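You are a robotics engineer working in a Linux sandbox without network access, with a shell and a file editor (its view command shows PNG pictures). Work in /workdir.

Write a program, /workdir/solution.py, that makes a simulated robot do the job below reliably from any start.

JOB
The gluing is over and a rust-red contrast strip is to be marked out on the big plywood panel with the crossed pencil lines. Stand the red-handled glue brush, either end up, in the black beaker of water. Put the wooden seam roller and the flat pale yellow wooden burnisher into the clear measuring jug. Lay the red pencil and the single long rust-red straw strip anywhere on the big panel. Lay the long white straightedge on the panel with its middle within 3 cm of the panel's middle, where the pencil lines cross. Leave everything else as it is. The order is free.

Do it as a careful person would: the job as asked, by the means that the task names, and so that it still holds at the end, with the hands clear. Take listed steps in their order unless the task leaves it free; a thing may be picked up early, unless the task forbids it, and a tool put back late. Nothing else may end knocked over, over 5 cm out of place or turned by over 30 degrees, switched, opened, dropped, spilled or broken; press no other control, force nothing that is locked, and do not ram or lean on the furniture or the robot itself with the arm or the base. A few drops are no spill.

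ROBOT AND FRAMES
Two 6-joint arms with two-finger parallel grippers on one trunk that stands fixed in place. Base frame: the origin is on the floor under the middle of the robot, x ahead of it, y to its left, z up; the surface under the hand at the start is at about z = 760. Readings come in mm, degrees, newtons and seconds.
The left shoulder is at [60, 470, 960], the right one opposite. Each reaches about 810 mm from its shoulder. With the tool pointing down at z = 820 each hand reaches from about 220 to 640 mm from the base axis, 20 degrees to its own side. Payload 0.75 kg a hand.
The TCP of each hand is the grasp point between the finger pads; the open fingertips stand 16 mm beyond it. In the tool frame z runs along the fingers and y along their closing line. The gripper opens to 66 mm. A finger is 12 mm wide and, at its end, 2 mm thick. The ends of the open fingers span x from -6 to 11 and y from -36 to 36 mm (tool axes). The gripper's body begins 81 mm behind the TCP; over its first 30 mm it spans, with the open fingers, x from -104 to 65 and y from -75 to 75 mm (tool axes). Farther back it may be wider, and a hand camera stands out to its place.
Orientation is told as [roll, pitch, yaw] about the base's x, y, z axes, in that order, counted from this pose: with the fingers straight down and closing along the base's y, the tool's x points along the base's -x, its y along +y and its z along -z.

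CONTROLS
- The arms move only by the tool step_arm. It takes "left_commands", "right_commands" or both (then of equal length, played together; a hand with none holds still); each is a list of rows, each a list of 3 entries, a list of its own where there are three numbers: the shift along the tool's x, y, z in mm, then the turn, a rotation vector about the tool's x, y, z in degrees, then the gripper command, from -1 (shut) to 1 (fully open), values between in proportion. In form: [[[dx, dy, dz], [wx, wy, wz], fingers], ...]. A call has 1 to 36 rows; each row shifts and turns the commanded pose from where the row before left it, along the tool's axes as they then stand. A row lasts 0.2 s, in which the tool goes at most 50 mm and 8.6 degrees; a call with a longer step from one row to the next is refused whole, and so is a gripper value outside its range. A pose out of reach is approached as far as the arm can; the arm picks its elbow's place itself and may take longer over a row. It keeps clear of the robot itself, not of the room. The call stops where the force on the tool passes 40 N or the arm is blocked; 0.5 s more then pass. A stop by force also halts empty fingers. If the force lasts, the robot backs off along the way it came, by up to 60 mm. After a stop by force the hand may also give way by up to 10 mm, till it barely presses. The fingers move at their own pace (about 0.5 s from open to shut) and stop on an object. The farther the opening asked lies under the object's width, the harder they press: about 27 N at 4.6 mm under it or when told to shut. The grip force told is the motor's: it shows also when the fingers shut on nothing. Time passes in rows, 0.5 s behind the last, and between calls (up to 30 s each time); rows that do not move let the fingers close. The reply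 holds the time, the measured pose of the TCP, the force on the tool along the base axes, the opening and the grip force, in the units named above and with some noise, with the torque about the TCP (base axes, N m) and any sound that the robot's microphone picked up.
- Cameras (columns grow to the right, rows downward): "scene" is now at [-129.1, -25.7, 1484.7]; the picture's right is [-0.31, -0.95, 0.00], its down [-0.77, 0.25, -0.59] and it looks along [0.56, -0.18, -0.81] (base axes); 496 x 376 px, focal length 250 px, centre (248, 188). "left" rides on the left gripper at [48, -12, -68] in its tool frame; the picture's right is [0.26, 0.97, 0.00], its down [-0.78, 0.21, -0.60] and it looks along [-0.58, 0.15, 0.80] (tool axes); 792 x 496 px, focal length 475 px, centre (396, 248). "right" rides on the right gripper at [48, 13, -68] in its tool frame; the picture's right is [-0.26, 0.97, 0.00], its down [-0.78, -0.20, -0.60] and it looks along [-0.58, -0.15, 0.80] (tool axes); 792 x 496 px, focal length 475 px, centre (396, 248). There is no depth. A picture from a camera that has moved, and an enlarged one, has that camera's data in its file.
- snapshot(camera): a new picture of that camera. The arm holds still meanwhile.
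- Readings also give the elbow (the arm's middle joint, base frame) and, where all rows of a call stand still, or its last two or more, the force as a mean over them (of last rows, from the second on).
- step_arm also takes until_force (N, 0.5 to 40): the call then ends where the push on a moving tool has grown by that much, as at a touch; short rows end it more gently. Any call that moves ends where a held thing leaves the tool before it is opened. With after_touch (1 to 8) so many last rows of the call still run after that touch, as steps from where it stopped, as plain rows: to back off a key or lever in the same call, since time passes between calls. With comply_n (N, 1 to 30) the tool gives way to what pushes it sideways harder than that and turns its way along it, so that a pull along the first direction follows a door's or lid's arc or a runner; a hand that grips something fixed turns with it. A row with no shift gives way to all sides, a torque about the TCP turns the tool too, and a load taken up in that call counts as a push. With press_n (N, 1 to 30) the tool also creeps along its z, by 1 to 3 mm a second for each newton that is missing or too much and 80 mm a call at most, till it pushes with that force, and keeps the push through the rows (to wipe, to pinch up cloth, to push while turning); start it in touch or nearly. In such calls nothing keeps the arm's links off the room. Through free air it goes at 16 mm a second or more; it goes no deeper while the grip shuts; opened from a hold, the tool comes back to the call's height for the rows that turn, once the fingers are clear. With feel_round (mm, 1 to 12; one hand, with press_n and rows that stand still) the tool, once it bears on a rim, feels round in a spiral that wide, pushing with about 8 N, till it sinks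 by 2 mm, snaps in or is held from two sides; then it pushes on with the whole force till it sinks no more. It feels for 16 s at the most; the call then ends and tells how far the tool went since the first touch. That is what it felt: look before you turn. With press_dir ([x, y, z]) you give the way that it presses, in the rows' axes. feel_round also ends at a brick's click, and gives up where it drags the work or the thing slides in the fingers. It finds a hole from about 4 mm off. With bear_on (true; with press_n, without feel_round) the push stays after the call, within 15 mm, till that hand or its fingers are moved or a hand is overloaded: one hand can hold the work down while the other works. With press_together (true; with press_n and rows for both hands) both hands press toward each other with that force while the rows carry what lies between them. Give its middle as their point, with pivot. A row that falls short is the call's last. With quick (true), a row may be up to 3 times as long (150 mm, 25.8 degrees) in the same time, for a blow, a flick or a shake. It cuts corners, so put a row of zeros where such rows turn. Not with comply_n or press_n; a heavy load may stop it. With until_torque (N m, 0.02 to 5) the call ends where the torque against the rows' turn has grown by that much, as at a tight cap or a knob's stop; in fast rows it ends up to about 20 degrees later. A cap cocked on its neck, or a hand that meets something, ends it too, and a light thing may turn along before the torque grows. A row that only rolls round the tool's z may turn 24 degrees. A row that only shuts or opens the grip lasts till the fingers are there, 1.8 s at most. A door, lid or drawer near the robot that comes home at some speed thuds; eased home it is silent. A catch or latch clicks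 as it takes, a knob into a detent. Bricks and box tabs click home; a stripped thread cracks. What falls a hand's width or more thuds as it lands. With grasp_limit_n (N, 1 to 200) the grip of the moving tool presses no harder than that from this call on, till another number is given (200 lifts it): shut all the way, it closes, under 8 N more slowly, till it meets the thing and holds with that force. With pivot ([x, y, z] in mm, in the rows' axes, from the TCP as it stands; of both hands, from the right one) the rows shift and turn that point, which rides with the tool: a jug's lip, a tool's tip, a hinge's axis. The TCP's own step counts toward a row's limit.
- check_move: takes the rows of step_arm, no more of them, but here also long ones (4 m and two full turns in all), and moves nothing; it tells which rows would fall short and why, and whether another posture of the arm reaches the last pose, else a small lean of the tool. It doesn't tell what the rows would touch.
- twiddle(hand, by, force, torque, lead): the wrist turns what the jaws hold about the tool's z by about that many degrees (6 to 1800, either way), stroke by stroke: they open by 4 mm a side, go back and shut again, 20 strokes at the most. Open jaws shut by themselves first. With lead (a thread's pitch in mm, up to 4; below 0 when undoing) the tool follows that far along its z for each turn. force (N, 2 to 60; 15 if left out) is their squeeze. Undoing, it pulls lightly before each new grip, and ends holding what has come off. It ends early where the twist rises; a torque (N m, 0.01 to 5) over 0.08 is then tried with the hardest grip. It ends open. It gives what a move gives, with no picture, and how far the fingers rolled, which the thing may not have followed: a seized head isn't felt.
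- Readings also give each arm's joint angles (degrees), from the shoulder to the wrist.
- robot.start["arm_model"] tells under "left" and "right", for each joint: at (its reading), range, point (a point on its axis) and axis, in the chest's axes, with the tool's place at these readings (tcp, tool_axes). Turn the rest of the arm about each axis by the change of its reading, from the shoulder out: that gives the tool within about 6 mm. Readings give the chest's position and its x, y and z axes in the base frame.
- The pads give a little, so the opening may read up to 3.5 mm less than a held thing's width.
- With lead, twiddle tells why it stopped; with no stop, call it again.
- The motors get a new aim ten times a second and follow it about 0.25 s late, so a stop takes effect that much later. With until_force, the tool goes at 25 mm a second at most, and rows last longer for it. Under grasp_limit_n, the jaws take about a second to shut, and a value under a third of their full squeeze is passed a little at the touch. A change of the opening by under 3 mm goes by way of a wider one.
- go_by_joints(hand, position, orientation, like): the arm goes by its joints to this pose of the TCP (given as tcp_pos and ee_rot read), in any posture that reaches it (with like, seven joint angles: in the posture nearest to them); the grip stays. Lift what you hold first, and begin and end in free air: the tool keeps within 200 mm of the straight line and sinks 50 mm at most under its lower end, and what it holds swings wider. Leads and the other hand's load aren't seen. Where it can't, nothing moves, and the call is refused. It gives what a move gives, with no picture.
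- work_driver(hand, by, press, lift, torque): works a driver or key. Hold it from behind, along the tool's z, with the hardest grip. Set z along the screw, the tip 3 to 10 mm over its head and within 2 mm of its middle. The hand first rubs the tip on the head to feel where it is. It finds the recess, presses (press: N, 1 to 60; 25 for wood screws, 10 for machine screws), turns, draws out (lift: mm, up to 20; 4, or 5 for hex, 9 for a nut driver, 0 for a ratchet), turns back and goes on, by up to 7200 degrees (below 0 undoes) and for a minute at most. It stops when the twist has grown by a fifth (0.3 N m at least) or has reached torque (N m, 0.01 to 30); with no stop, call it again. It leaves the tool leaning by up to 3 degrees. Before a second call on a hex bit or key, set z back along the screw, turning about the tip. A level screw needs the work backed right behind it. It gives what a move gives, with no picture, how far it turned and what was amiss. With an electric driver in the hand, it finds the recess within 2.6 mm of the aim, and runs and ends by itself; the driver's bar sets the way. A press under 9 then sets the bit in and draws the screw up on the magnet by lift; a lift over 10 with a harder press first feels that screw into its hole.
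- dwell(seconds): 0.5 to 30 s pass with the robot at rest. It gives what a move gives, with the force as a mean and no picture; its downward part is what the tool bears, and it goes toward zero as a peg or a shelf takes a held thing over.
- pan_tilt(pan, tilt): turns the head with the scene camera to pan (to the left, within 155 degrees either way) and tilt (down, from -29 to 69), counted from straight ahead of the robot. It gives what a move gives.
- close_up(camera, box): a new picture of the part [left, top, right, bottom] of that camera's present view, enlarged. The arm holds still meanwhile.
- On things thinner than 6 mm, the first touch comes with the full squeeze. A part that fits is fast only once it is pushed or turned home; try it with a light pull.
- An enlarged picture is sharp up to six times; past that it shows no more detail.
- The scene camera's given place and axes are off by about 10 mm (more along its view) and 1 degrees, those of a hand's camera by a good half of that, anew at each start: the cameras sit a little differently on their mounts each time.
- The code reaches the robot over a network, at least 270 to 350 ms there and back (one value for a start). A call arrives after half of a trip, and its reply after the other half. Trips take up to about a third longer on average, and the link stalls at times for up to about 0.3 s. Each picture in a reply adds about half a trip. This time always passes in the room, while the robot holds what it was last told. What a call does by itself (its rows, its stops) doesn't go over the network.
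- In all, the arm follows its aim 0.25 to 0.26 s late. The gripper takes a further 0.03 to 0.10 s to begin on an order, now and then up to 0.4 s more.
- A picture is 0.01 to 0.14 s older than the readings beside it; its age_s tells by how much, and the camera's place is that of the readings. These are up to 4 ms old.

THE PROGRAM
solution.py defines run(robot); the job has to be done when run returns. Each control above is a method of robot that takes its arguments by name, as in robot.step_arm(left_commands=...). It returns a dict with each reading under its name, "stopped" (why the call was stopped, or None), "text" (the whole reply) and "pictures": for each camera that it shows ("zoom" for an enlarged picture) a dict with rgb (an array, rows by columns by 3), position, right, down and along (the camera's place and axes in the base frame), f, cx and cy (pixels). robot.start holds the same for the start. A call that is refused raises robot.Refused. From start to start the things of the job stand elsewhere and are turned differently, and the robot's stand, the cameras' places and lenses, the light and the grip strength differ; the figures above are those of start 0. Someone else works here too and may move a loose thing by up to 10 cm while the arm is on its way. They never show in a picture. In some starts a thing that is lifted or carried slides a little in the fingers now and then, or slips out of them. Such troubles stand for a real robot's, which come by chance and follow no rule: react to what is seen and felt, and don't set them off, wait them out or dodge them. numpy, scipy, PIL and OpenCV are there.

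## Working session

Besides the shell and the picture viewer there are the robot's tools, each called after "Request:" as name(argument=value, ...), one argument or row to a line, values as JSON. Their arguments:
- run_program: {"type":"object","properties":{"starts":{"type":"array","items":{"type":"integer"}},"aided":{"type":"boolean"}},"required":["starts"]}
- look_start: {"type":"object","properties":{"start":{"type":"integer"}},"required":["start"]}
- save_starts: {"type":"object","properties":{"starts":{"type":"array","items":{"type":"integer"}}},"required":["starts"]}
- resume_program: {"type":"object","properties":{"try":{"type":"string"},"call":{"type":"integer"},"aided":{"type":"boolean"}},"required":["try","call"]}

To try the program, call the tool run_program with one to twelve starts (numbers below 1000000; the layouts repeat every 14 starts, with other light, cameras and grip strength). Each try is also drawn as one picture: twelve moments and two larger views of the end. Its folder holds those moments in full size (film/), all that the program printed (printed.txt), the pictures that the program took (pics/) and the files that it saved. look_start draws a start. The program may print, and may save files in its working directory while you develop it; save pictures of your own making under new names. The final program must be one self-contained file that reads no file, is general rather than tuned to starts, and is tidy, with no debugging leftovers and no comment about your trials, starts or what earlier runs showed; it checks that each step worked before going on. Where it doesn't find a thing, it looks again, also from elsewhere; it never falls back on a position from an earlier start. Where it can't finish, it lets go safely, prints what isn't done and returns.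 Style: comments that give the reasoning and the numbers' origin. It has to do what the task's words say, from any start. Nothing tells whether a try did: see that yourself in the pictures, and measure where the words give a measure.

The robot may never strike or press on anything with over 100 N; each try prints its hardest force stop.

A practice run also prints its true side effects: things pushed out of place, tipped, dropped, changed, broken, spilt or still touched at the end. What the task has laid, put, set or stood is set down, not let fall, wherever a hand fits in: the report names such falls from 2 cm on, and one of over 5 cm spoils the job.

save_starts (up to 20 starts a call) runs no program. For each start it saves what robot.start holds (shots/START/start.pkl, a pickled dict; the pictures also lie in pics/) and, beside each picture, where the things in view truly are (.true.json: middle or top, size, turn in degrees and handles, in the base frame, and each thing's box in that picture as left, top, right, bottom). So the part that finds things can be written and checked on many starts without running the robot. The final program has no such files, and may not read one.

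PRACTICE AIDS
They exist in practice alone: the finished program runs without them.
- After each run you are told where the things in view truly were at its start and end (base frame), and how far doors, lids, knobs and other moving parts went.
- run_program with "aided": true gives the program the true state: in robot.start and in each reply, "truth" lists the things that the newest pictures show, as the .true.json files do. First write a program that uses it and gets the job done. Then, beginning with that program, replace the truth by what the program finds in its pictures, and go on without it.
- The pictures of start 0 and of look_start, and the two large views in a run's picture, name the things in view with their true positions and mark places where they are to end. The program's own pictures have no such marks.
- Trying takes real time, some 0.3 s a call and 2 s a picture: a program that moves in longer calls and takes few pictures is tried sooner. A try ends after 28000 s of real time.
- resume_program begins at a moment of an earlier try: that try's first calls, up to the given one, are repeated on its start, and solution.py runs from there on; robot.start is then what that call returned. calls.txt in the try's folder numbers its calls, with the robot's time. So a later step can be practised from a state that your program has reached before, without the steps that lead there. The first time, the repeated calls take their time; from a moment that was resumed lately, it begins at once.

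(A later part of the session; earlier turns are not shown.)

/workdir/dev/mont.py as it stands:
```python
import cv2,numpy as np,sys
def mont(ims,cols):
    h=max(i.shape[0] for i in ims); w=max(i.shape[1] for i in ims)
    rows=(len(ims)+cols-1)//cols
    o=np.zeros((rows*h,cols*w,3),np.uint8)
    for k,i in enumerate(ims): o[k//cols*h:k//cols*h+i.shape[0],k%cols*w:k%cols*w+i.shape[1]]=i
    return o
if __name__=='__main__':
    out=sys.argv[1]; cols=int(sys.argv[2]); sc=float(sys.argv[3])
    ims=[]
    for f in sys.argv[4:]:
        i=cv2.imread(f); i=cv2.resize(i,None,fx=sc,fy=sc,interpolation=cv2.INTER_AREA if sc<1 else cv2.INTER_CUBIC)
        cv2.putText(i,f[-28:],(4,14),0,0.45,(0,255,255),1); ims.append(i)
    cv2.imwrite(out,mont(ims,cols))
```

View /workdir/view/b.png

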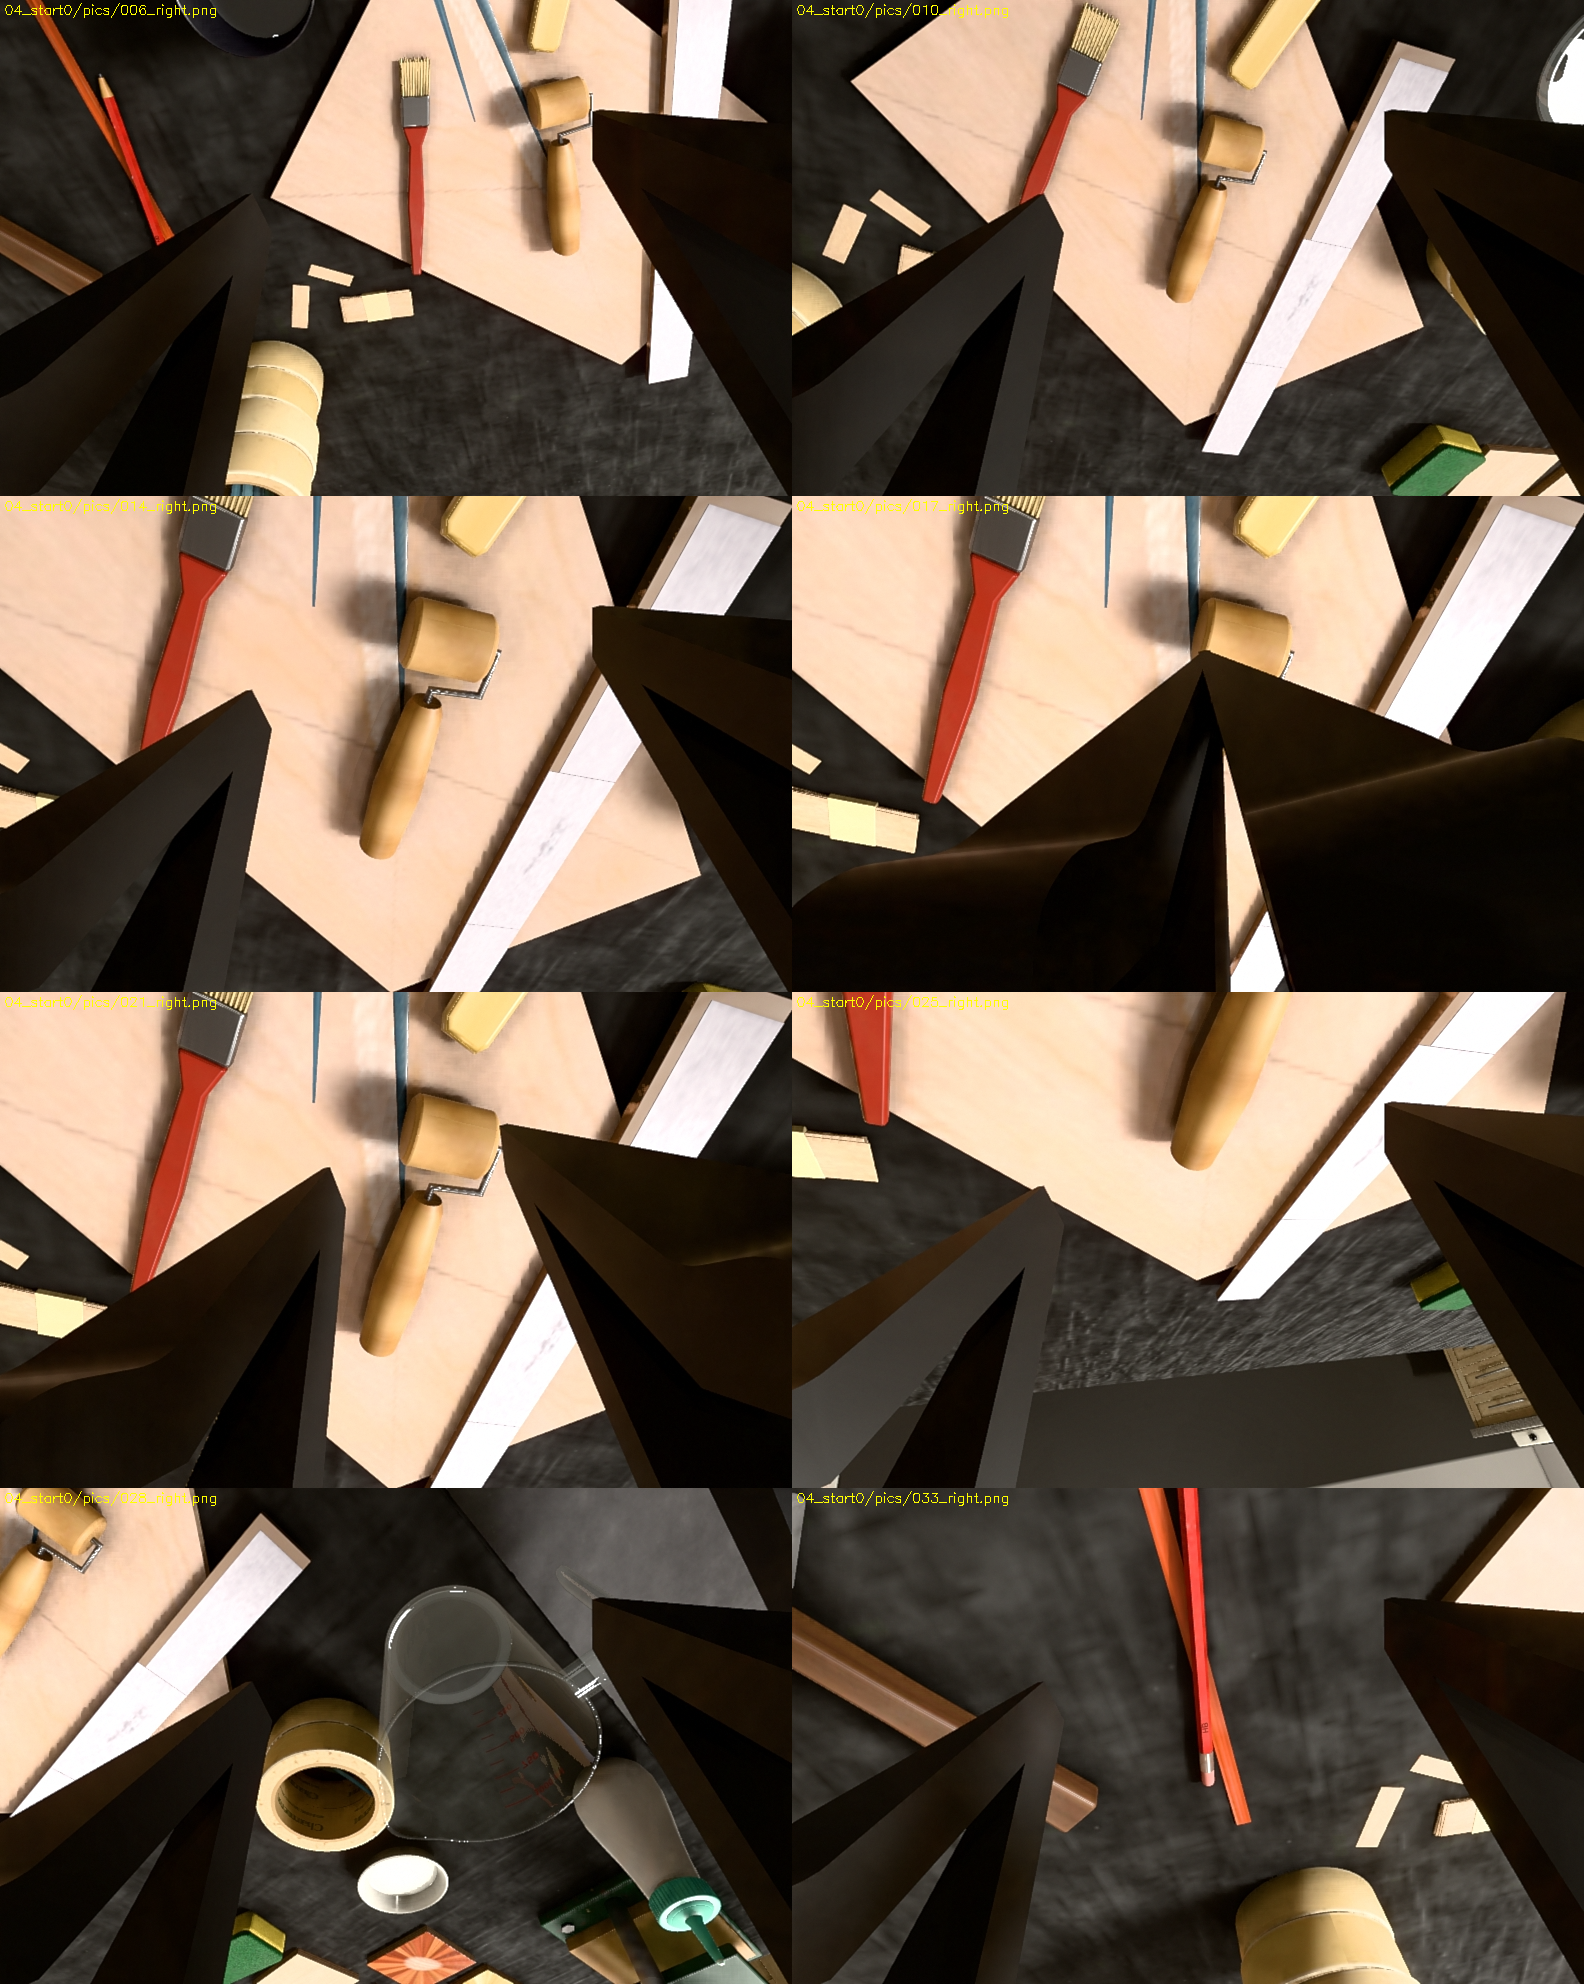

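View /workdir/runs/004_start0/film.png

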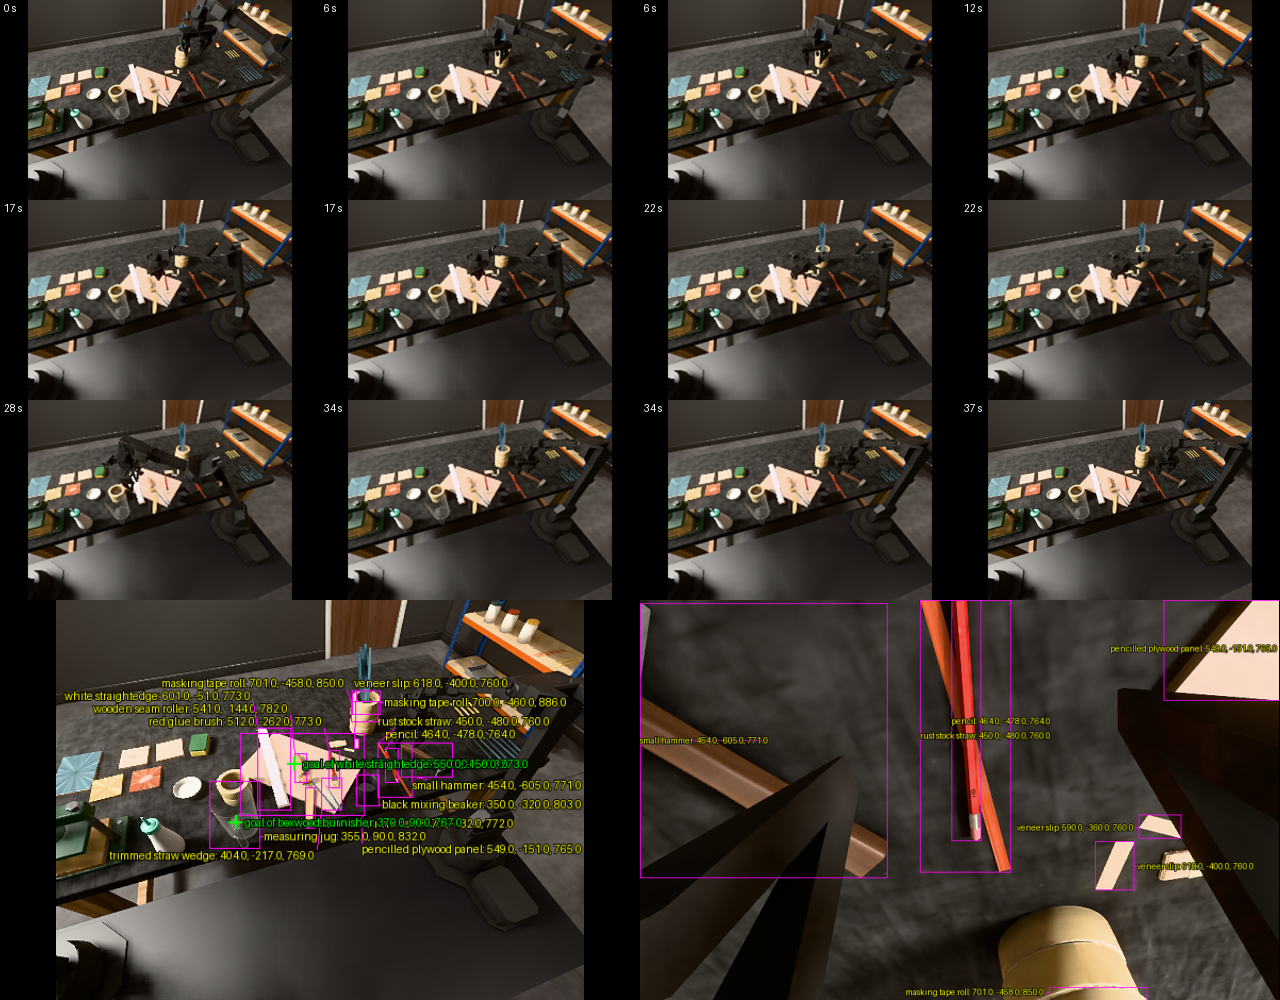

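```bash
cd /workdir && cat > dev/kin.py <<'E'
import numpy as np
from scipy.spatial.transform import Rotation as Rot
np.set_printoptions(precision=1,suppress=True,linewidth=200)
R0=np.diag([-1.,1,-1])
def rot(axis,deg):
    a=np.radians(deg);c,s=np.cos(a),np.sin(a)
    return np.array({'x':[[1,0,0],[0,c,-s],[0,s,c]],'y':[[c,0,s],[0,1,0],[-s,0,c]],'z':[[c,-s,0],[s,c,0],[0,0,1]]}[axis],float)
def pose(r,h='right'):
    return np.array(r[h+'_tcp_pos']),Rot.from_euler('xyz',r[h+'_ee_rot'],degrees=True).as_matrix()@R0
def ori(yaw,pitch,spin=0):
    return rot('z',yaw)@rot('y',-pitch)@R0@rot('z',spin)
def rows(p0,Ra,p1,Rb,g,step=25,ang=7):
    w=Rot.from_matrix(Ra.T@Rb).as_rotvec()
    n=int(max(1,np.ceil(np.linalg.norm(p1-p0)/step),np.ceil(np.degrees(np.linalg.norm(w))/ang)))
    out=[];R=Ra
    for i in range(n):
        out.append([(R.T@(p1-p0)/n).tolist(),np.degrees(w/n).tolist(),g]); R=R@Rot.from_rotvec(w/n).as_matrix()
    return out
SH=np.array([60,-470,960.]); LW=200.
T0=np.array([[0,0,1],[0,1,0],[-1,0,0.]])   # tool axes in the wrist frame (x along hand)
def fk(q):
    A=rot('z',q[0]); B=A@rot('y',q[1]); e=SH+B@[60,0,300]
    C=B@rot('y',q[2]-78.69); w=e+C@[300,0,0]
    D=C@rot('x',q[3])@rot('y',q[4])@rot('x',q[5])
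    return w+D@[LW,0,0],D@T0,e,w
E
cat > dev/t1.py <<'E'
import sys; sys.path.insert(0,'dev')
from kin import *
import pickle
log=pickle.load(open('runs/004_start0/log.pkl','rb'))
for r,s in log:
    q=np.delete(r['right_joint angles'],2); p,R=pose(r); a,b,e,w=fk(q)
    print(q,a-p,np.degrees(Rot.from_matrix(b@R.T).as_rotvec()),e-r['right_elbow'])
m=pickle.load(open('shots/0/start.pkl','rb'))['arm_model']['right']
P=np.array(m['point']);print(np.linalg.norm(P[3]-P[1]),np.linalg.norm(P[5]-P[3]),np.linalg.norm(m['tcp']-P[5]))
E
python3 dev/t1.py
```

```text
[32.8  8.  81.6 -0.1 90.7 32.8] [-37.  -23.5 -55.2] [-6.2  9.5  0.1] [-0.2  0.5 -0.6]
[36.9 17.7 77.2 -0.1 85.2  7.3] [-40.  -29.3 -54.4] [-6.8  9.   0.1] [1.7 0.6 1.2]
[36.8 29.2 77.7  0.  73.1  6.7] [-49.3 -37.  -51.4] [-6.8  9.1  0.1] [-1.4 -2.   1.7]
[36.9 29.4 77.7 -0.2 72.8  6.9] [-49.2 -37.1 -51. ] [-6.8  9.   0.1] [ 0.3 -0.5 -0.2]
[36.9 29.5 77.6 -0.2 72.9  6.9] [-49.4 -37.4 -51.3] [-6.9  9.2  0.1] [ 0.6 -0.2 -0.5]
[34.4 23.3 97.1 -4.4 31.8  7.4] [-58.4 -39.9 -63.4] [-6.4  9.4 -0. ] [2.6 1.9 2.1]
[ 59.2  38.3  37.7  -0.7 103.8  -0.6] [-15.4 -26.1 -55.2] [-9.7  5.8  0. ] [ 0.3 -0.3 -0.4]
[ -1.5   7.  112.5   0.6  60.4  -2.2] [-72.9   1.7 -44.7] [ 0.3 11.4  0. ] [-0.1  0.2  0.1]
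305.86693185109107 299.9916332166616 199.80850832734828
```

```bash
cd /workdir && sed -i 's/q\[2\]-78.69/q[2]-90/' dev/kin.py && python3 dev/t1.py && cat >> dev/kin.py <<'E'
LIM=np.array([[-175,175],[-104,70],[2,178],[-175,175],[-105,126],[-175,175.]])
L1=np.hypot(60,300); OFF=np.degrees(np.arctan2(60,300))
def ik(p,R,flip=False):
    w=p-LW*R[:,2]-SH; r=np.hypot(w[0],w[1]); d=np.hypot(r,w[2])
    if d>L1+300-1 or d<100: return None
    q1=np.degrees(np.arctan2(w[1],w[0]))
    a=np.degrees(np.arccos((L1**2+d*d-300**2)/(2*L1*d))); b=np.degrees(np.arccos((L1**2+300**2-d*d)/(2*L1*300)))
    q2=90-np.degrees(np.arctan2(w[2],r))-a-OFF; q3=180-b+OFF
    M=(rot('z',q1)@rot('y',q2+q3-90)).T@R@T0.T
    q5=np.arccos(np.clip(M[0,0],-1,1)); q4=np.arctan2(M[1,0],-M[2,0]); q6=np.arctan2(M[0,1],M[0,2])
    return np.array([q1,q2,q3,*np.degrees([q4,q5,q6])])
E
cat >> dev/t1.py <<'E'
for r,s in log:
    q=np.delete(r['right_joint angles'],2); a,b,e,w=fk(q); print(ik(a,b)-q)
E
python3 dev/t1.py | tail -8
cat > solution.py <<'E'
import sys; sys.path.insert(0,'/workdir/dev')
from kin import *
import pickle
def proj(c,P):
    d=np.asarray(P,float)-c['position']; z=d@c['along']
    return np.stack([c['cx']+c['f']*(d@c['right'])/z,c['cy']+c['f']*(d@c['down'])/z],-1)
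def run(robot):
    r=robot.start; p,R=pose(r); q=ik(p,R)
    T={t['name']:t for t in r['truth']}
    C=np.array(T['pencilled plywood panel']['centre'],float)
    def go(P,Q,g=1):
        nonlocal p,R,q
        q1=ik(P,Q); n=int(max(2,np.abs(q1-q).max()/5,np.linalg.norm(P-p)/25)); out=[]
        for i in range(1,n+1):
            a,b,_,_=fk(q+(q1-q)*i/n)
            out+=rows(p,R,a,b,g,45,8.4); p,R=a,b
        q=q1
        for i in range(0,len(out),33): r=robot.step_arm(right_commands=out[i:i+33]+[[[0,0,0],[0,0,0],g]]*2)
        return r
    go(np.array([200,-700,1100.]),ori(-55,0))
    if r['left_tcp_pos'][1]<300:
        a,b=pose(r,'left'); robot.step_arm(left_commands=rows(a,b,a+[0,0,70],b,1)+rows(a,b,a+[0,440,0],b,1))
    robot.pan_tilt(pan=-15,tilt=48)
    sc=robot.snapshot(camera='scene')['pictures']['scene']; zs=[]
    for dx in (-130,130):
        for dy in (-400,-130,140):
            c=C+[dx,dy,0]; u=proj(sc,c); w=sc['f']*190/((c-sc['position'])@sc['along'])
            zs.append(robot.close_up(camera='scene',box=[int(u[0]-w),int(u[1]-w*.76),int(u[0]+w),int(u[1]+w*.76)])['pictures']['zoom'])
    log=[]
    rng=np.random.default_rng(5)
    go(np.array([380,-300,1050.]),ori(30,0))
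    while len(log)<30:
        P=np.array([rng.uniform(300,600),rng.uniform(-550,0),rng.uniform(930,1000)])
        az=np.degrees(np.arctan2(P[1]+470,P[0]-60))
        tilt=rng.choice([0,0,20,40]); ta=az+rng.uniform(-100,100)
        Q=rot('z',ta)@rot('y',-tilt)@rot('z',-ta)@ori(az+rng.uniform(-170,170),0)
        qq=ik(P,Q)
        if qq is None or (qq<LIM[:,0]+8).any() or (qq>LIM[:,1]-8).any() or qq[4]<20 or qq[2]<30: continue
        look=Q@[-.45,-.1,.88]
        if look[2]>-.6: continue
        hit=P+look*(760-P[2]+0)/look[2]
        if not(380<hit[0]<C[0]+200 and C[1]-450<hit[1]<C[1]+100): continue
        if np.hypot(*(P[:2]-C[:2]-[150,-310]))<220: continue
        if P[1]>C[1]+60 and P[2]<970: continue
        r=go(P,Q); s=robot.snapshot(camera='right')['pictures']['right']
        log.append((P,Q,{k:v for k,v in r.items() if k!='truth'},s))
    pickle.dump((robot.start,sc,zs,log),open('log.pkl','wb'))
    for k,(y,pi,sp) in enumerate([(30,0,0),(30,0,90),(30,0,-90),(30,60,0)]):
        r=go(np.array([400,-250,1050.]),ori(y,pi,sp),1 if k!=2 else -1); a,b=pose(r)
        c=a-b[:,2]*80; u=proj(sc,c); w=sc['f']*170/((c-sc['position'])@sc['along'])
        z=robot.close_up(camera='scene',box=[int(u[0]-w),int(u[1]-w*.76),int(u[0]+w),int(u[1]+w*.76)])['pictures']['zoom']
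        pickle.dump((r,z),open(f'g{k}.pkl','wb'))
E
cat > dev/t0.py <<'E'
print(open('/workdir/dev/kin.py').read()[:50])
E
```

```text
[32.8  8.  81.6 -0.1 90.7 32.8] [ 0.5  0.7 -0.4] [-0.  -0.   0.1] [-0.2  0.5 -0.6]
[36.9 17.7 77.2 -0.1 85.2  7.3] [ 0.   0.8 -0.3] [-0.  -0.   0.1] [1.7 0.6 1.2]
[36.8 29.2 77.7  0.  73.1  6.7] [ 0.3  0.1 -0.7] [-0.1  0.1  0.1] [-1.4 -2.   1.7]
[36.9 29.4 77.7 -0.2 72.8  6.9] [ 0.5  0.1 -0.3] [ 0.  -0.   0.1] [ 0.3 -0.5 -0.2]
[36.9 29.5 77.6 -0.2 72.9  6.9] [ 0.3 -0.1 -0.6] [-0.1  0.2  0.1] [ 0.6 -0.2 -0.5]
[34.4 23.3 97.1 -4.4 31.8  7.4] [ 0.4  0.4 -0.8] [-0.  0. -0.] [2.6 1.9 2.1]
[ 59.2  38.3  37.7  -0.7 103.8  -0.6] [ 0.3  0.3 -0.5] [0. 0. 0.] [ 0.3 -0.3 -0.4]
[ -1.5   7.  112.5   0.6  60.4  -2.2] [ 0.3 -0.2 -0.2] [0.  0.1 0. ] [-0.1  0.2  0.1]
305.86693185109107 299.9916332166616 199.80850832734828
[ 0.  0. -0. -0.  0.  0.]
[-0. -0.  0. -0.  0. -0.]
[ 0. -0.  0. -0.  0.  0.]
[-0.  0. -0. -0.  0. -0.]
[ 0.  0. -0.  0.  0. -0.]
[ 0.  0.  0.  0. -0.  0.]
[ 0.  0. -0.  0.  0.  0.]
[-0. -0.  0. -0.  0. -0.]
```

Request:
run_program(
  starts=[0,1,3,12],
  aided=true,
)

```text
start 0: the program ran to its end; ended at 218 s after 84 calls; force stops 0; side effects: none; picture: runs/005_start0/film.png
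truly, at the start (base frame, mm): red glue brush middle [512.0, -262.0, 773.0], turned 168.0 degrees; black mixing beaker middle [350.0, -320.0, 803.0], turned 90.0 degrees; wooden seam roller middle [541.0, -144.0, 782.0], turned 90.0 degrees; measuring jug middle [355.0, 90.0, 832.0], turned 180.0 degrees; boxwood burnisher middle [367.0, -132.0, 772.0], turned 160.0 degrees; pencil middle [464.0, -478.0, 764.0], turned 168.0 degrees; pencilled plywood panel middle [549.0, -151.0, 765.0], turned 135.0 degrees; rust stock straw middle [450.0, -480.0, 760.0], its own corners [[590.0, -479.0, 762.0], [310.0, -473.0, 760.0], [310.0, -482.0, 760.0], [590.0, -488.0, 761.0]], 100% lying open; white straightedge middle [601.0, -51.0, 773.0], turned 90.0 degrees; press hand wheel middle [441.0, 585.0, 1016.0], turned to 0.0 degrees (shut 0.0, open 2088.0); mint nozzle cap middle [350.0, 300.0, 919.0], turned 90.0 degrees; press platen middle [435.0, 585.0, 858.0], slid to 0.0 (shut 0.0, open 58.0); white glue bottle middle [350.0, 300.0, 833.0], turned 90.0 degrees; trimmed straw wedge middle [404.0, -217.0, 769.0], its own corners [[478.0, -207.0, 769.0], [329.0, -222.0, 769.0], [330.0, -231.0, 769.0], [478.0, -208.0, 769.0]], 100% lying open; seam roller wheel middle [475.0, -150.0, 784.0], turned to -2.9 degrees (shut 0.0, open 360.0)
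truly, at the end (base frame, mm): red glue brush middle [512.0, -262.0, 773.0], turned 168.0 degrees; black mixing beaker middle [350.0, -320.0, 803.0], turned 90.0 degrees; wooden seam roller middle [541.0, -144.0, 782.0], turned 90.0 degrees; measuring jug middle [355.0, 90.0, 832.0], turned 180.0 degrees; boxwood burnisher middle [367.0, -132.0, 772.0], turned 160.0 degrees; pencil middle [464.0, -478.0, 764.0], turned 168.0 degrees; pencilled plywood panel middle [549.0, -151.0, 765.0], turned 135.0 degrees; rust stock straw middle [450.0, -480.0, 760.0], its own corners [[590.0, -479.0, 762.0], [310.0, -473.0, 760.0], [310.0, -482.0, 760.0], [590.0, -488.0, 761.0]], 100% lying open; white straightedge middle [601.0, -51.0, 773.0], turned 90.0 degrees; press hand wheel middle [441.0, 585.0, 1016.0], turned to 0.0 degrees (shut 0.0, open 2088.0); trimmed straw wedge middle [404.0, -217.0, 769.0], its own corners [[478.0, -207.0, 769.0], [329.0, -222.0, 769.0], [330.0, -231.0, 769.0], [478.0, -208.0, 769.0]], 100% lying open; seam roller wheel middle [475.0, -150.0, 784.0], turned to -2.9 degrees (shut 0.0, open 360.0); mint nozzle cap middle [350.0, 300.0, 919.0], turned 90.0 degrees; press platen middle [435.0, 585.0, 858.0], slid to 0.0 (shut 0.0, open 58.0); veneer slip middle [590.0, -360.0, 760.0], turned 145.0 degrees; veneer glue spreader middle [636.0, -328.0, 762.0], turned 82.0 degrees
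truly, parts that move: press hand wheel turns from 0 (shut) to 2088 (open) degrees: 0 at the start, 0 to 0 on the way, 0 at the end; press platen slides from 0 (shut) to 58 (open) mm: 0 at the start, 0 to 0 on the way, 0 at the end; seam roller wheel turns from 0 (shut) to 360 (open) degrees: -2.9 at the start, -2.9 to -2.9 on the way, -2.9 at the end

start 1: the program ran to its end; ended at 218 s after 85 calls; force stops 0; side effects: none; picture: runs/005_start1/film.png
truly, at the start (base frame, mm): red glue brush middle [563.0, -331.0, 773.0], turned 96.0 degrees; black mixing beaker middle [400.0, -370.0, 803.0], turned 90.0 degrees; wooden seam roller middle [591.0, -194.0, 782.0], turned 90.0 degrees; measuring jug middle [405.0, 40.0, 832.0], turned 180.0 degrees; boxwood burnisher middle [610.0, -133.0, 773.0], turned 167.0 degrees; pencil middle [497.0, -516.0, 764.0], turned -17.0 degrees; pencilled plywood panel middle [599.0, -201.0, 765.0], turned 135.0 degrees; rust stock straw middle [500.0, -530.0, 761.0], its own corners [[640.0, -529.0, 762.0], [360.0, -521.0, 760.0], [360.0, -530.0, 760.0], [640.0, -538.0, 762.0]], 100% lying open; white straightedge middle [572.0, -70.0, 773.0], turned 90.0 degrees; mint nozzle cap middle [400.0, 250.0, 919.0], turned 90.0 degrees; white glue bottle middle [400.0, 250.0, 833.0], turned 90.0 degrees; masking tape roll middle [556.0, 40.0, 814.0], turned -70.0 degrees; masking tape roll middle [556.0, 39.0, 778.0], turned 160.0 degrees; straw sliver middle [575.0, 46.0, 761.0], its own corners [[587.0, 24.0, 760.0], [569.0, 70.0, 760.0], [564.0, 68.0, 760.0], [581.0, 22.0, 760.0]], 100% lying open; trimmed straw wedge middle [454.0, -267.0, 769.0], its own corners [[528.0, -257.0, 769.0], [379.0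, -272.0, 769.0], [380.0, -281.0, 769.0], [528.0, -258.0, 769.0]], 100% lying open; seam roller wheel middle [525.0, -200.0, 784.0], turned to -2.9 degrees (shut 0.0, open 360.0)
truly, at the end (base frame, mm): red glue brush middle [563.0, -331.0, 773.0], turned 96.0 degrees; black mixing beaker middle [400.0, -370.0, 803.0], turned 90.0 degrees; wooden seam roller middle [591.0, -194.0, 782.0], turned 90.0 degrees; measuring jug middle [405.0, 40.0, 832.0], turned 180.0 degrees; boxwood burnisher middle [610.0, -133.0, 773.0], turned 167.0 degrees; pencil middle [497.0, -516.0, 764.0], turned -17.0 degrees; pencilled plywood panel middle [599.0, -201.0, 765.0], turned 135.0 degrees; rust stock straw middle [500.0, -530.0, 761.0], its own corners [[640.0, -529.0, 762.0], [360.0, -521.0, 760.0], [360.0, -530.0, 760.0], [640.0, -538.0, 762.0]], 100% lying open; white straightedge middle [572.0, -70.0, 773.0], turned 90.0 degrees; trimmed straw wedge middle [454.0, -267.0, 769.0], its own corners [[528.0, -257.0, 769.0], [379.0, -272.0, 769.0], [380.0, -281.0, 769.0], [528.0, -258.0, 769.0]], 100% lying open; seam roller wheel middle [525.0, -200.0, 784.0], turned to -2.9 degrees (shut 0.0, open 360.0); mint nozzle cap middle [400.0, 250.0, 919.0], turned 90.0 degrees; white glue bottle middle [400.0, 250.0, 833.0], turned 90.0 degrees; masking tape roll middle [556.0, 40.0, 814.0], turned -70.0 degrees; masking tape roll middle [556.0, 39.0, 778.0], turned 160.0 degrees; veneer glue spreader middle [686.0, -378.0, 762.0], turned 82.0 degrees
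truly, parts that move: seam roller wheel turns from 0 (shut) to 360 (open) degrees: -2.9 at the start, -2.9 to -2.9 on the way, -2.9 at the end

start 3: the program ran to its end; ended at 217 s after 83 calls; force stops 0; side effects: none; picture: runs/005_start3/film.png
truly, at the start (base frame, mm): red glue brush middle [575.0, -327.0, 773.0], turned -5.0 degrees; black mixing beaker middle [400.0, -420.0, 803.0], turned 90.0 degrees; wooden seam roller middle [591.0, -244.0, 782.0], turned 90.0 degrees; measuring jug middle [405.0, -10.0, 832.0], turned 180.0 degrees; boxwood burnisher middle [418.0, -234.0, 772.0], turned -10.0 degrees; pencil middle [582.0, -570.0, 764.0], turned -159.0 degrees; pencilled plywood panel middle [599.0, -251.0, 765.0], turned 135.0 degrees; rust stock straw middle [500.0, -580.0, 761.0], its own corners [[640.0, -579.0, 762.0], [360.0, -572.0, 760.0], [360.0, -581.0, 760.0], [640.0, -588.0, 762.0]], 100% lying open; white straightedge middle [572.0, -120.0, 773.0], turned 90.0 degrees; press hand wheel middle [491.0, 485.0, 1016.0], turned to 0.0 degrees (shut 0.0, open 2088.0); press platen middle [485.0, 485.0, 858.0], slid to 0.0 (shut 0.0, open 58.0); mint nozzle cap middle [400.0, 200.0, 919.0], turned 90.0 degrees; white glue bottle middle [400.0, 200.0, 833.0], turned 90.0 degrees
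truly, at the end (base frame, mm): red glue brush middle [575.0, -327.0, 773.0], turned -5.0 degrees; black mixing beaker middle [400.0, -420.0, 803.0], turned 90.0 degrees; wooden seam roller middle [591.0, -244.0, 782.0], turned 90.0 degrees; measuring jug middle [405.0, -10.0, 832.0], turned 180.0 degrees; boxwood burnisher middle [418.0, -234.0, 772.0], turned -10.0 degrees; pencil middle [582.0, -570.0, 764.0], turned -159.0 degrees; pencilled plywood panel middle [599.0, -251.0, 765.0], turned 135.0 degrees; rust stock straw middle [500.0, -580.0, 761.0], its own corners [[640.0, -579.0, 762.0], [360.0, -572.0, 760.0], [360.0, -581.0, 760.0], [640.0, -588.0, 762.0]], 100% lying open; white straightedge middle [572.0, -120.0, 773.0], turned 90.0 degrees; press hand wheel middle [491.0, 485.0, 1016.0], turned to 0.0 degrees (shut 0.0, open 2088.0); trimmed straw wedge middle [454.0, -317.0, 769.0], its own corners [[528.0, -307.0, 769.0], [379.0, -322.0, 769.0], [380.0, -331.0, 769.0], [528.0, -308.0, 769.0]], 100% lying open; seam roller wheel middle [525.0, -250.0, 784.0], turned to -2.9 degrees (shut 0.0, open 360.0); press platen middle [485.0, 485.0, 858.0], slid to 0.0 (shut 0.0, open 58.0); masking tape roll middle [556.0, -10.0, 814.0], turned -70.0 degrees; mint nozzle cap middle [400.0, 200.0, 919.0], turned 90.0 degrees; masking tape roll middle [556.0, -11.0, 778.0], turned 160.0 degrees
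truly, parts that move: press hand wheel turns from 0 (shut) to 2088 (open) degrees: 0 at the start, 0 to 0 on the way, 0 at the end; press platen slides from 0 (shut) to 58 (open) mm: 0 at the start, 0 to 0 on the way, 0 at the end; seam roller wheel turns from 0 (shut) to 360 (open) degrees: -2.9 at the start, -2.9 to -2.9 on the way, -2.9 at the end

start 12: the program ran to its end; ended at 213 s after 84 calls; force stops 0; side effects: none; picture: runs/005_start12/film.png
truly, at the start (base frame, mm): red glue brush middle [541.0, -229.0, 773.0], turned -23.0 degrees; black mixing beaker middle [350.0, -320.0, 803.0], turned 90.0 degrees; wooden seam roller middle [541.0, -144.0, 782.0], turned 90.0 degrees; measuring jug middle [355.0, 90.0, 832.0], turned -180.0 degrees; boxwood burnisher middle [360.0, -148.0, 772.0], turned 141.0 degrees; pencil middle [365.0, -469.0, 764.0], turned 5.0 degrees; pencilled plywood panel middle [549.0, -151.0, 765.0], turned 135.0 degrees; rust stock straw middle [450.0, -480.0, 761.0], its own corners [[590.0, -478.0, 760.0], [310.0, -472.0, 760.0], [310.0, -481.0, 760.0], [590.0, -487.0, 760.0]], 100% lying open; white straightedge middle [611.0, -67.0, 773.0], turned 90.0 degrees; press hand wheel middle [441.0, 585.0, 1016.0], turned to 0.0 degrees (shut 0.0, open 2088.0); mint nozzle cap middle [350.0, 300.0, 919.0], turned 90.0 degrees; press platen middle [435.0, 585.0, 858.0], slid to 0.0 (shut 0.0, open 58.0); white glue bottle middle [350.0, 300.0, 833.0], turned 90.0 degrees; trimmed straw wedge middle [404.0, -217.0, 769.0], its own corners [[478.0, -207.0, 769.0], [329.0, -222.0, 769.0], [330.0, -230.0, 769.0], [478.0, -208.0, 769.0]], 100% lying open; seam roller wheel middle [475.0, -150.0, 784.0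], turned to -2.9 degrees (shut 0.0, open 360.0); white glue dish middle [570.0, 250.0, 774.0], turned 90.0 degrees
truly, at the end (base frame, mm): red glue brush middle [541.0, -229.0, 773.0], turned -23.0 degrees; black mixing beaker middle [350.0, -320.0, 803.0], turned 90.0 degrees; wooden seam roller middle [541.0, -144.0, 782.0], turned 90.0 degrees; measuring jug middle [355.0, 90.0, 832.0], turned -180.0 degrees; boxwood burnisher middle [360.0, -148.0, 772.0], turned 141.0 degrees; pencil middle [365.0, -469.0, 764.0], turned 5.0 degrees; pencilled plywood panel middle [549.0, -151.0, 765.0], turned 135.0 degrees; rust stock straw middle [450.0, -480.0, 761.0], its own corners [[590.0, -478.0, 760.0], [310.0, -472.0, 760.0], [310.0, -481.0, 760.0], [590.0, -487.0, 760.0]], 100% lying open; white straightedge middle [611.0, -67.0, 773.0], turned 90.0 degrees; press hand wheel middle [441.0, 585.0, 1016.0], turned to 0.0 degrees (shut 0.0, open 2088.0); mint nozzle cap middle [350.0, 300.0, 919.0], turned 90.0 degrees; press platen middle [435.0, 585.0, 858.0], slid to 0.0 (shut 0.0, open 58.0); trimmed straw wedge middle [404.0, -217.0, 769.0], its own corners [[478.0, -207.0, 769.0], [329.0, -222.0, 769.0], [330.0, -230.0, 769.0], [478.0, -208.0, 769.0]], 100% lying open; seam roller wheel middle [475.0, -150.0, 784.0], turned to -2.9 degrees (shut 0.0, open 360.0); white glue bottle middle [350.0, 300.0, 833.0], turned 90.0 degrees; veneer slip middle [590.0, -360.0, 760.0], turned 145.0 degrees
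truly, parts that move: press hand wheel turns from 0 (shut) to 2088 (open) degrees: 0 at the start, 0 to 0 on the way, 0 at the end; press platen slides from 0 (shut) to 58 (open) mm: 0 at the start, 0 to 0 on the way, 0 at the end; seam roller wheel turns from 0 (shut) to 360 (open) degrees: -2.9 at the start, -2.9 to -2.9 on the way, -2.9 at the end
```

```bash
cd /workdir && cat > dev/t2.py <<'E'
import sys; sys.path.insert(0,'dev')
from kin import *
from mont import mont
import pickle,cv2
def proj(c,P):
    d=np.asarray(P,float)-c['position']; z=d@c['along']
    return np.stack([c['cx']+c['f']*(d@c['right'])/z,c['cy']+c['f']*(d@c['down'])/z],-1)
ims=[]
for k in range(4):
    r,z=pickle.load(open(f'runs/005_start12/g{k}.pkl','rb')); p,R=pose(r)
    im=cv2.resize((255*(z['rgb'][...,::-1]/255.)**.55).astype(np.uint8),None,fx=1.8,fy=1.8,interpolation=cv2.INTER_CUBIC)
    def L(a,b,c=(0,255,0)):
        u=proj(z,p+np.array([a,b])@R.T)*1.8; cv2.line(im,tuple(u[0].astype(int)),tuple(u[1].astype(int)),c,1)
    c=[(-104,-75,-81),(65,-75,-81),(65,75,-81),(-104,75,-81)]
    for i in range(4): L(c[i],c[(i+1)%4])
    L((0,0,16),(0,0,-200),(0,0,255)); L((48,13,-68),(48,13,-81),(255,255,0)); L((0,-33,16),(0,33,16),(0,0,255))
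    ims.append(im)
cv2.imwrite('view/a.png',mont(ims,2))
E
python3 dev/t2.py
```

```text
(no output)
```

View /workdir/view/a.png

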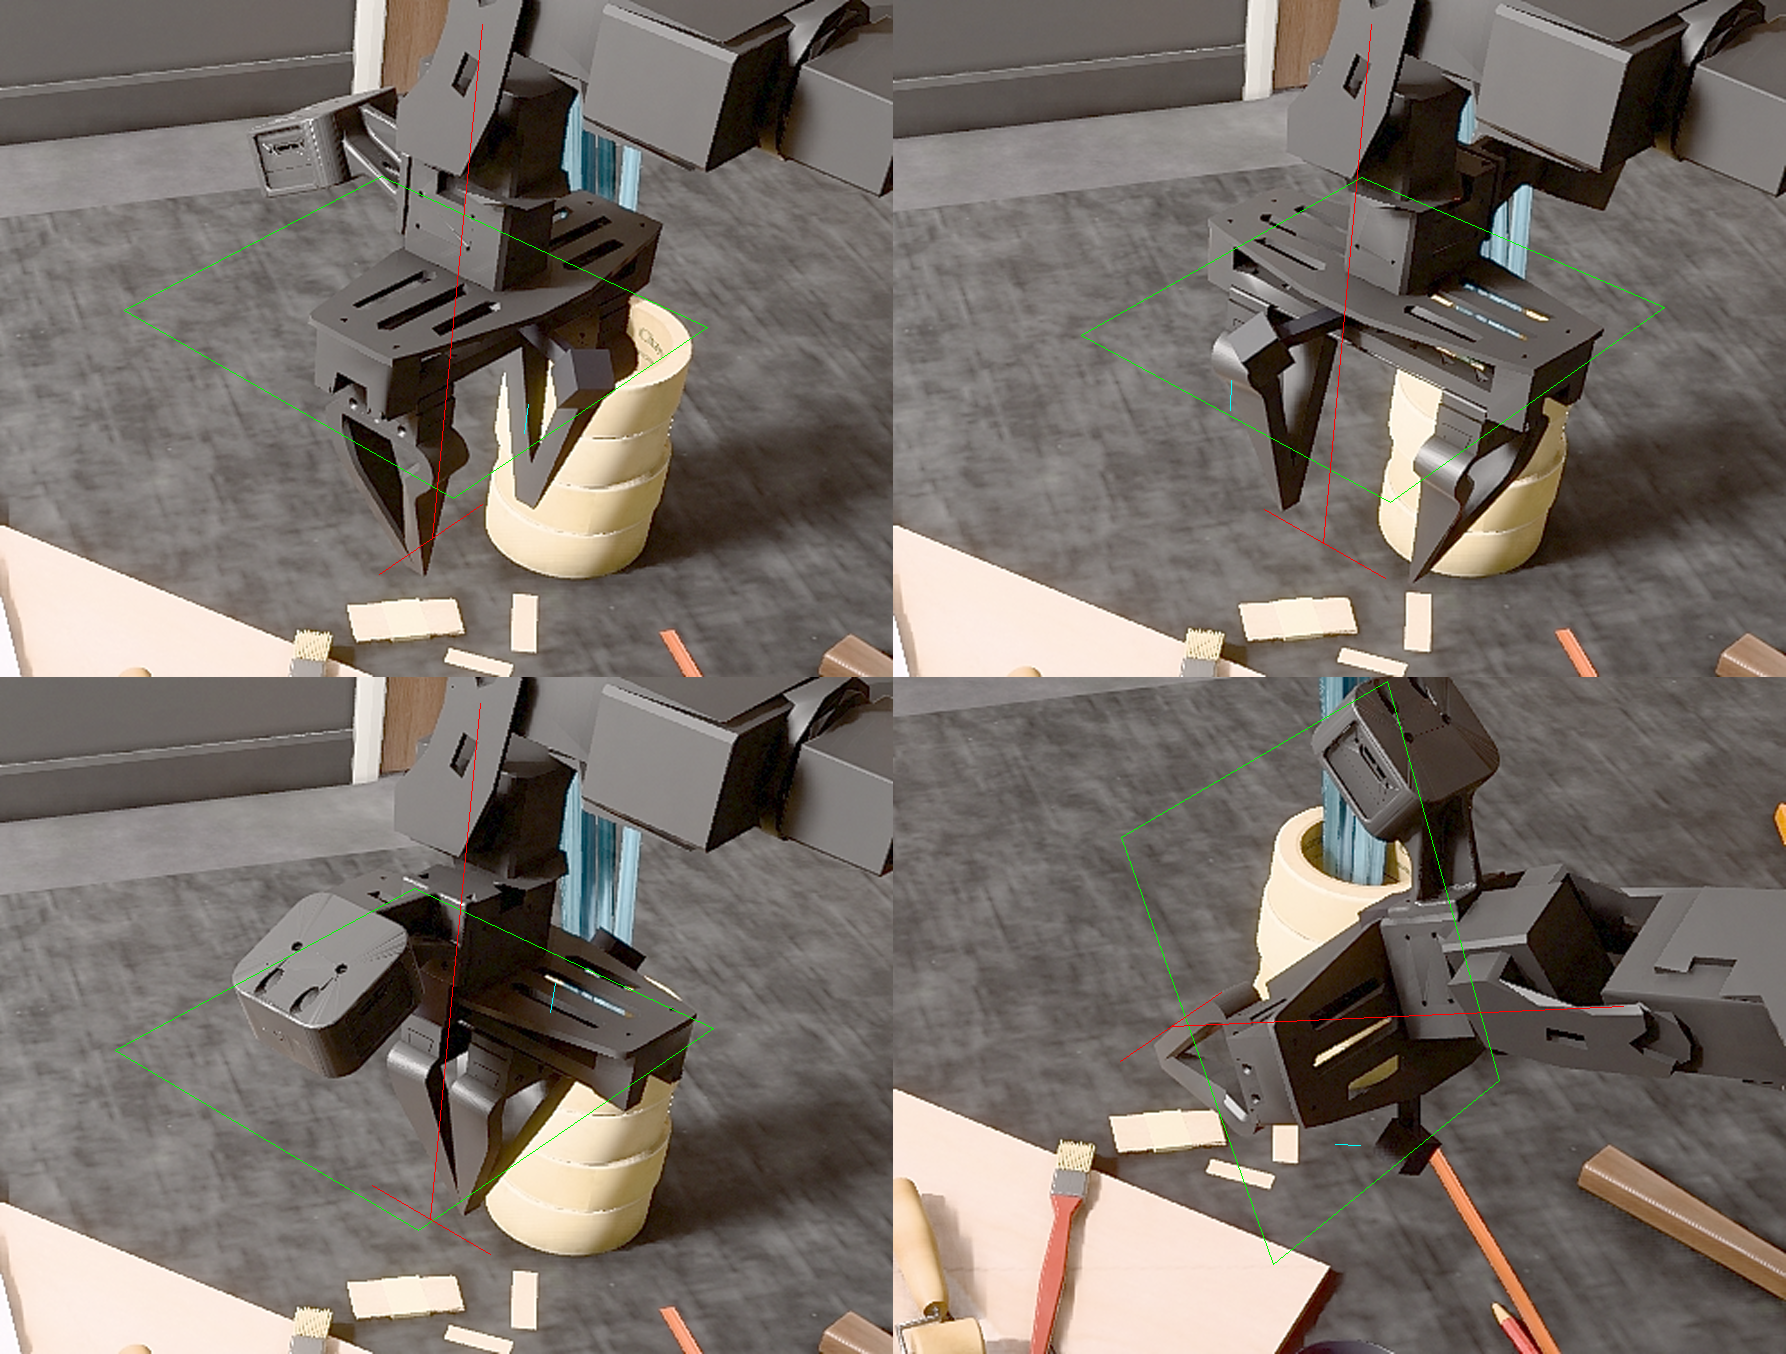

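```bash
cd /workdir && cat > dev/vis.py <<'E'
import numpy as np, cv2
from scipy.optimize import least_squares
from scipy.spatial.transform import Rotation as Rot
TABLE=760.; PANEL=769.
def rv(v): return Rot.from_rotvec(np.radians(v)).as_matrix()
class Cam:
    def __init__(s,pic,pos=None,R=None):
        s.pic=pic; s.rgb=pic['rgb']; s.f=pic['f']; s.c=np.array([pic['cx'],pic['cy']])-0.5
        s.pos=np.array(pic['position'],float) if pos is None else pos
        s.R=Rot.from_matrix(np.array([pic['right'],pic['down'],pic['along']]).T).as_matrix() if R is None else R
    def moved(s,e): return Cam(s.pic,s.pos+e[:3],rv(e[3:6])@s.R)
    def proj(s,P):
        d=(np.asarray(P,float)-s.pos)@s.R
        return s.c+s.f*d[...,:2]/np.maximum(d[...,2:],1e-3)
    def ray(s,u):
        u=(np.asarray(u,float)-s.c)/s.f
        return np.concatenate([u,np.ones_like(u[...,:1])],-1)@s.R.T
    def hit(s,u,z):
        d=s.ray(u); return s.pos+d*((np.asarray(z)-s.pos[2])/d[...,2])[...,None]
class Grid:
    def __init__(s,lo,hi,res):
        s.lo=np.array(lo,float); s.res=res; n=np.ceil((np.array(hi)-s.lo)/res).astype(int); s.shape=(n[1],n[0])
        s.xy=np.stack(np.meshgrid(np.arange(n[0]),np.arange(n[1])),-1)*res+s.lo
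    def px(s,p): return (np.asarray(p)[...,:2]-s.lo)/s.res
    def mm(s,u): return np.asarray(u)*s.res+s.lo
def lay(cam,grid,z,img=None,ok=None):
    P=np.dstack([grid.xy,np.broadcast_to(z,grid.shape)]); u=cam.proj(P).astype(np.float32)
    img=cam.rgb if img is None else img; h,w=img.shape[:2]
    edge=np.minimum(np.minimum(u[...,0],w-1-u[...,0]),np.minimum(u[...,1],h-1-u[...,1]))
    u=np.clip(u,-5,2000)
    if ok is not None: edge=edge*cv2.remap(ok.astype(np.uint8),u,None,cv2.INTER_NEAREST)
    return cv2.remap(img,u,None,cv2.INTER_LINEAR),edge
def mosaic(cams,grid,z):
    acc=np.zeros(grid.shape+(3,),np.float32); W=np.zeros(grid.shape,np.float32)
    for c in cams:
        im,e=lay(c,grid,z); w=np.clip(e,0,None)**2; acc+=im*w[...,None]; W+=w
    return acc/np.maximum(W,1e-6)[...,None],W>1
def show(im): return np.ascontiguousarray(np.clip(im,0,255).astype(np.uint8).transpose(1,0,2)[::-1,::-1,::-1])
E
cat > dev/t3.py <<'E'
import sys; sys.path.insert(0,'dev')
from vis import *
from mont import mont
import pickle
ims=[]
for s in (0,1,3,12):
    st,sc,zs,log=pickle.load(open(f'runs/005_start{s}/log.pkl','rb'))
    g=Grid((230,-780),(900,220),1.); m,ok=mosaic([Cam(z) for z in zs],g,PANEL)
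    ims.append(show(255*(m/255)**.7))
    print([z['rgb'].shape for z in zs],[round(z['f']) for z in zs],[int(z['rgb'].mean()) for z in zs])
cv2.imwrite('view/a.png',mont(ims,2))
E
python3 dev/t3.py
```

```text
[(376, 496, 3), (376, 496, 3), (376, 496, 3), (376, 496, 3), (376, 496, 3), (376, 496, 3)] [1286, 1214, 1157, 1492, 1422, 1376] [60, 98, 72, 47, 87, 89]
[(376, 496, 3), (376, 496, 3), (376, 496, 3), (376, 496, 3), (376, 496, 3), (376, 496, 3)] [1320, 1262, 1210, 1553, 1476, 1428] [75, 100, 94, 62, 101, 102]
[(376, 496, 3), (376, 496, 3), (376, 496, 3), (376, 496, 3), (376, 496, 3), (376, 496, 3)] [1341, 1274, 1230, 1560, 1499, 1416] [64, 93, 85, 53, 95, 97]
[(376, 496, 3), (376, 496, 3), (376, 496, 3), (376, 496, 3), (376, 496, 3), (376, 496, 3)] [1271, 1211, 1157, 1491, 1435, 1382] [74, 108, 84, 59, 110, 119]
```

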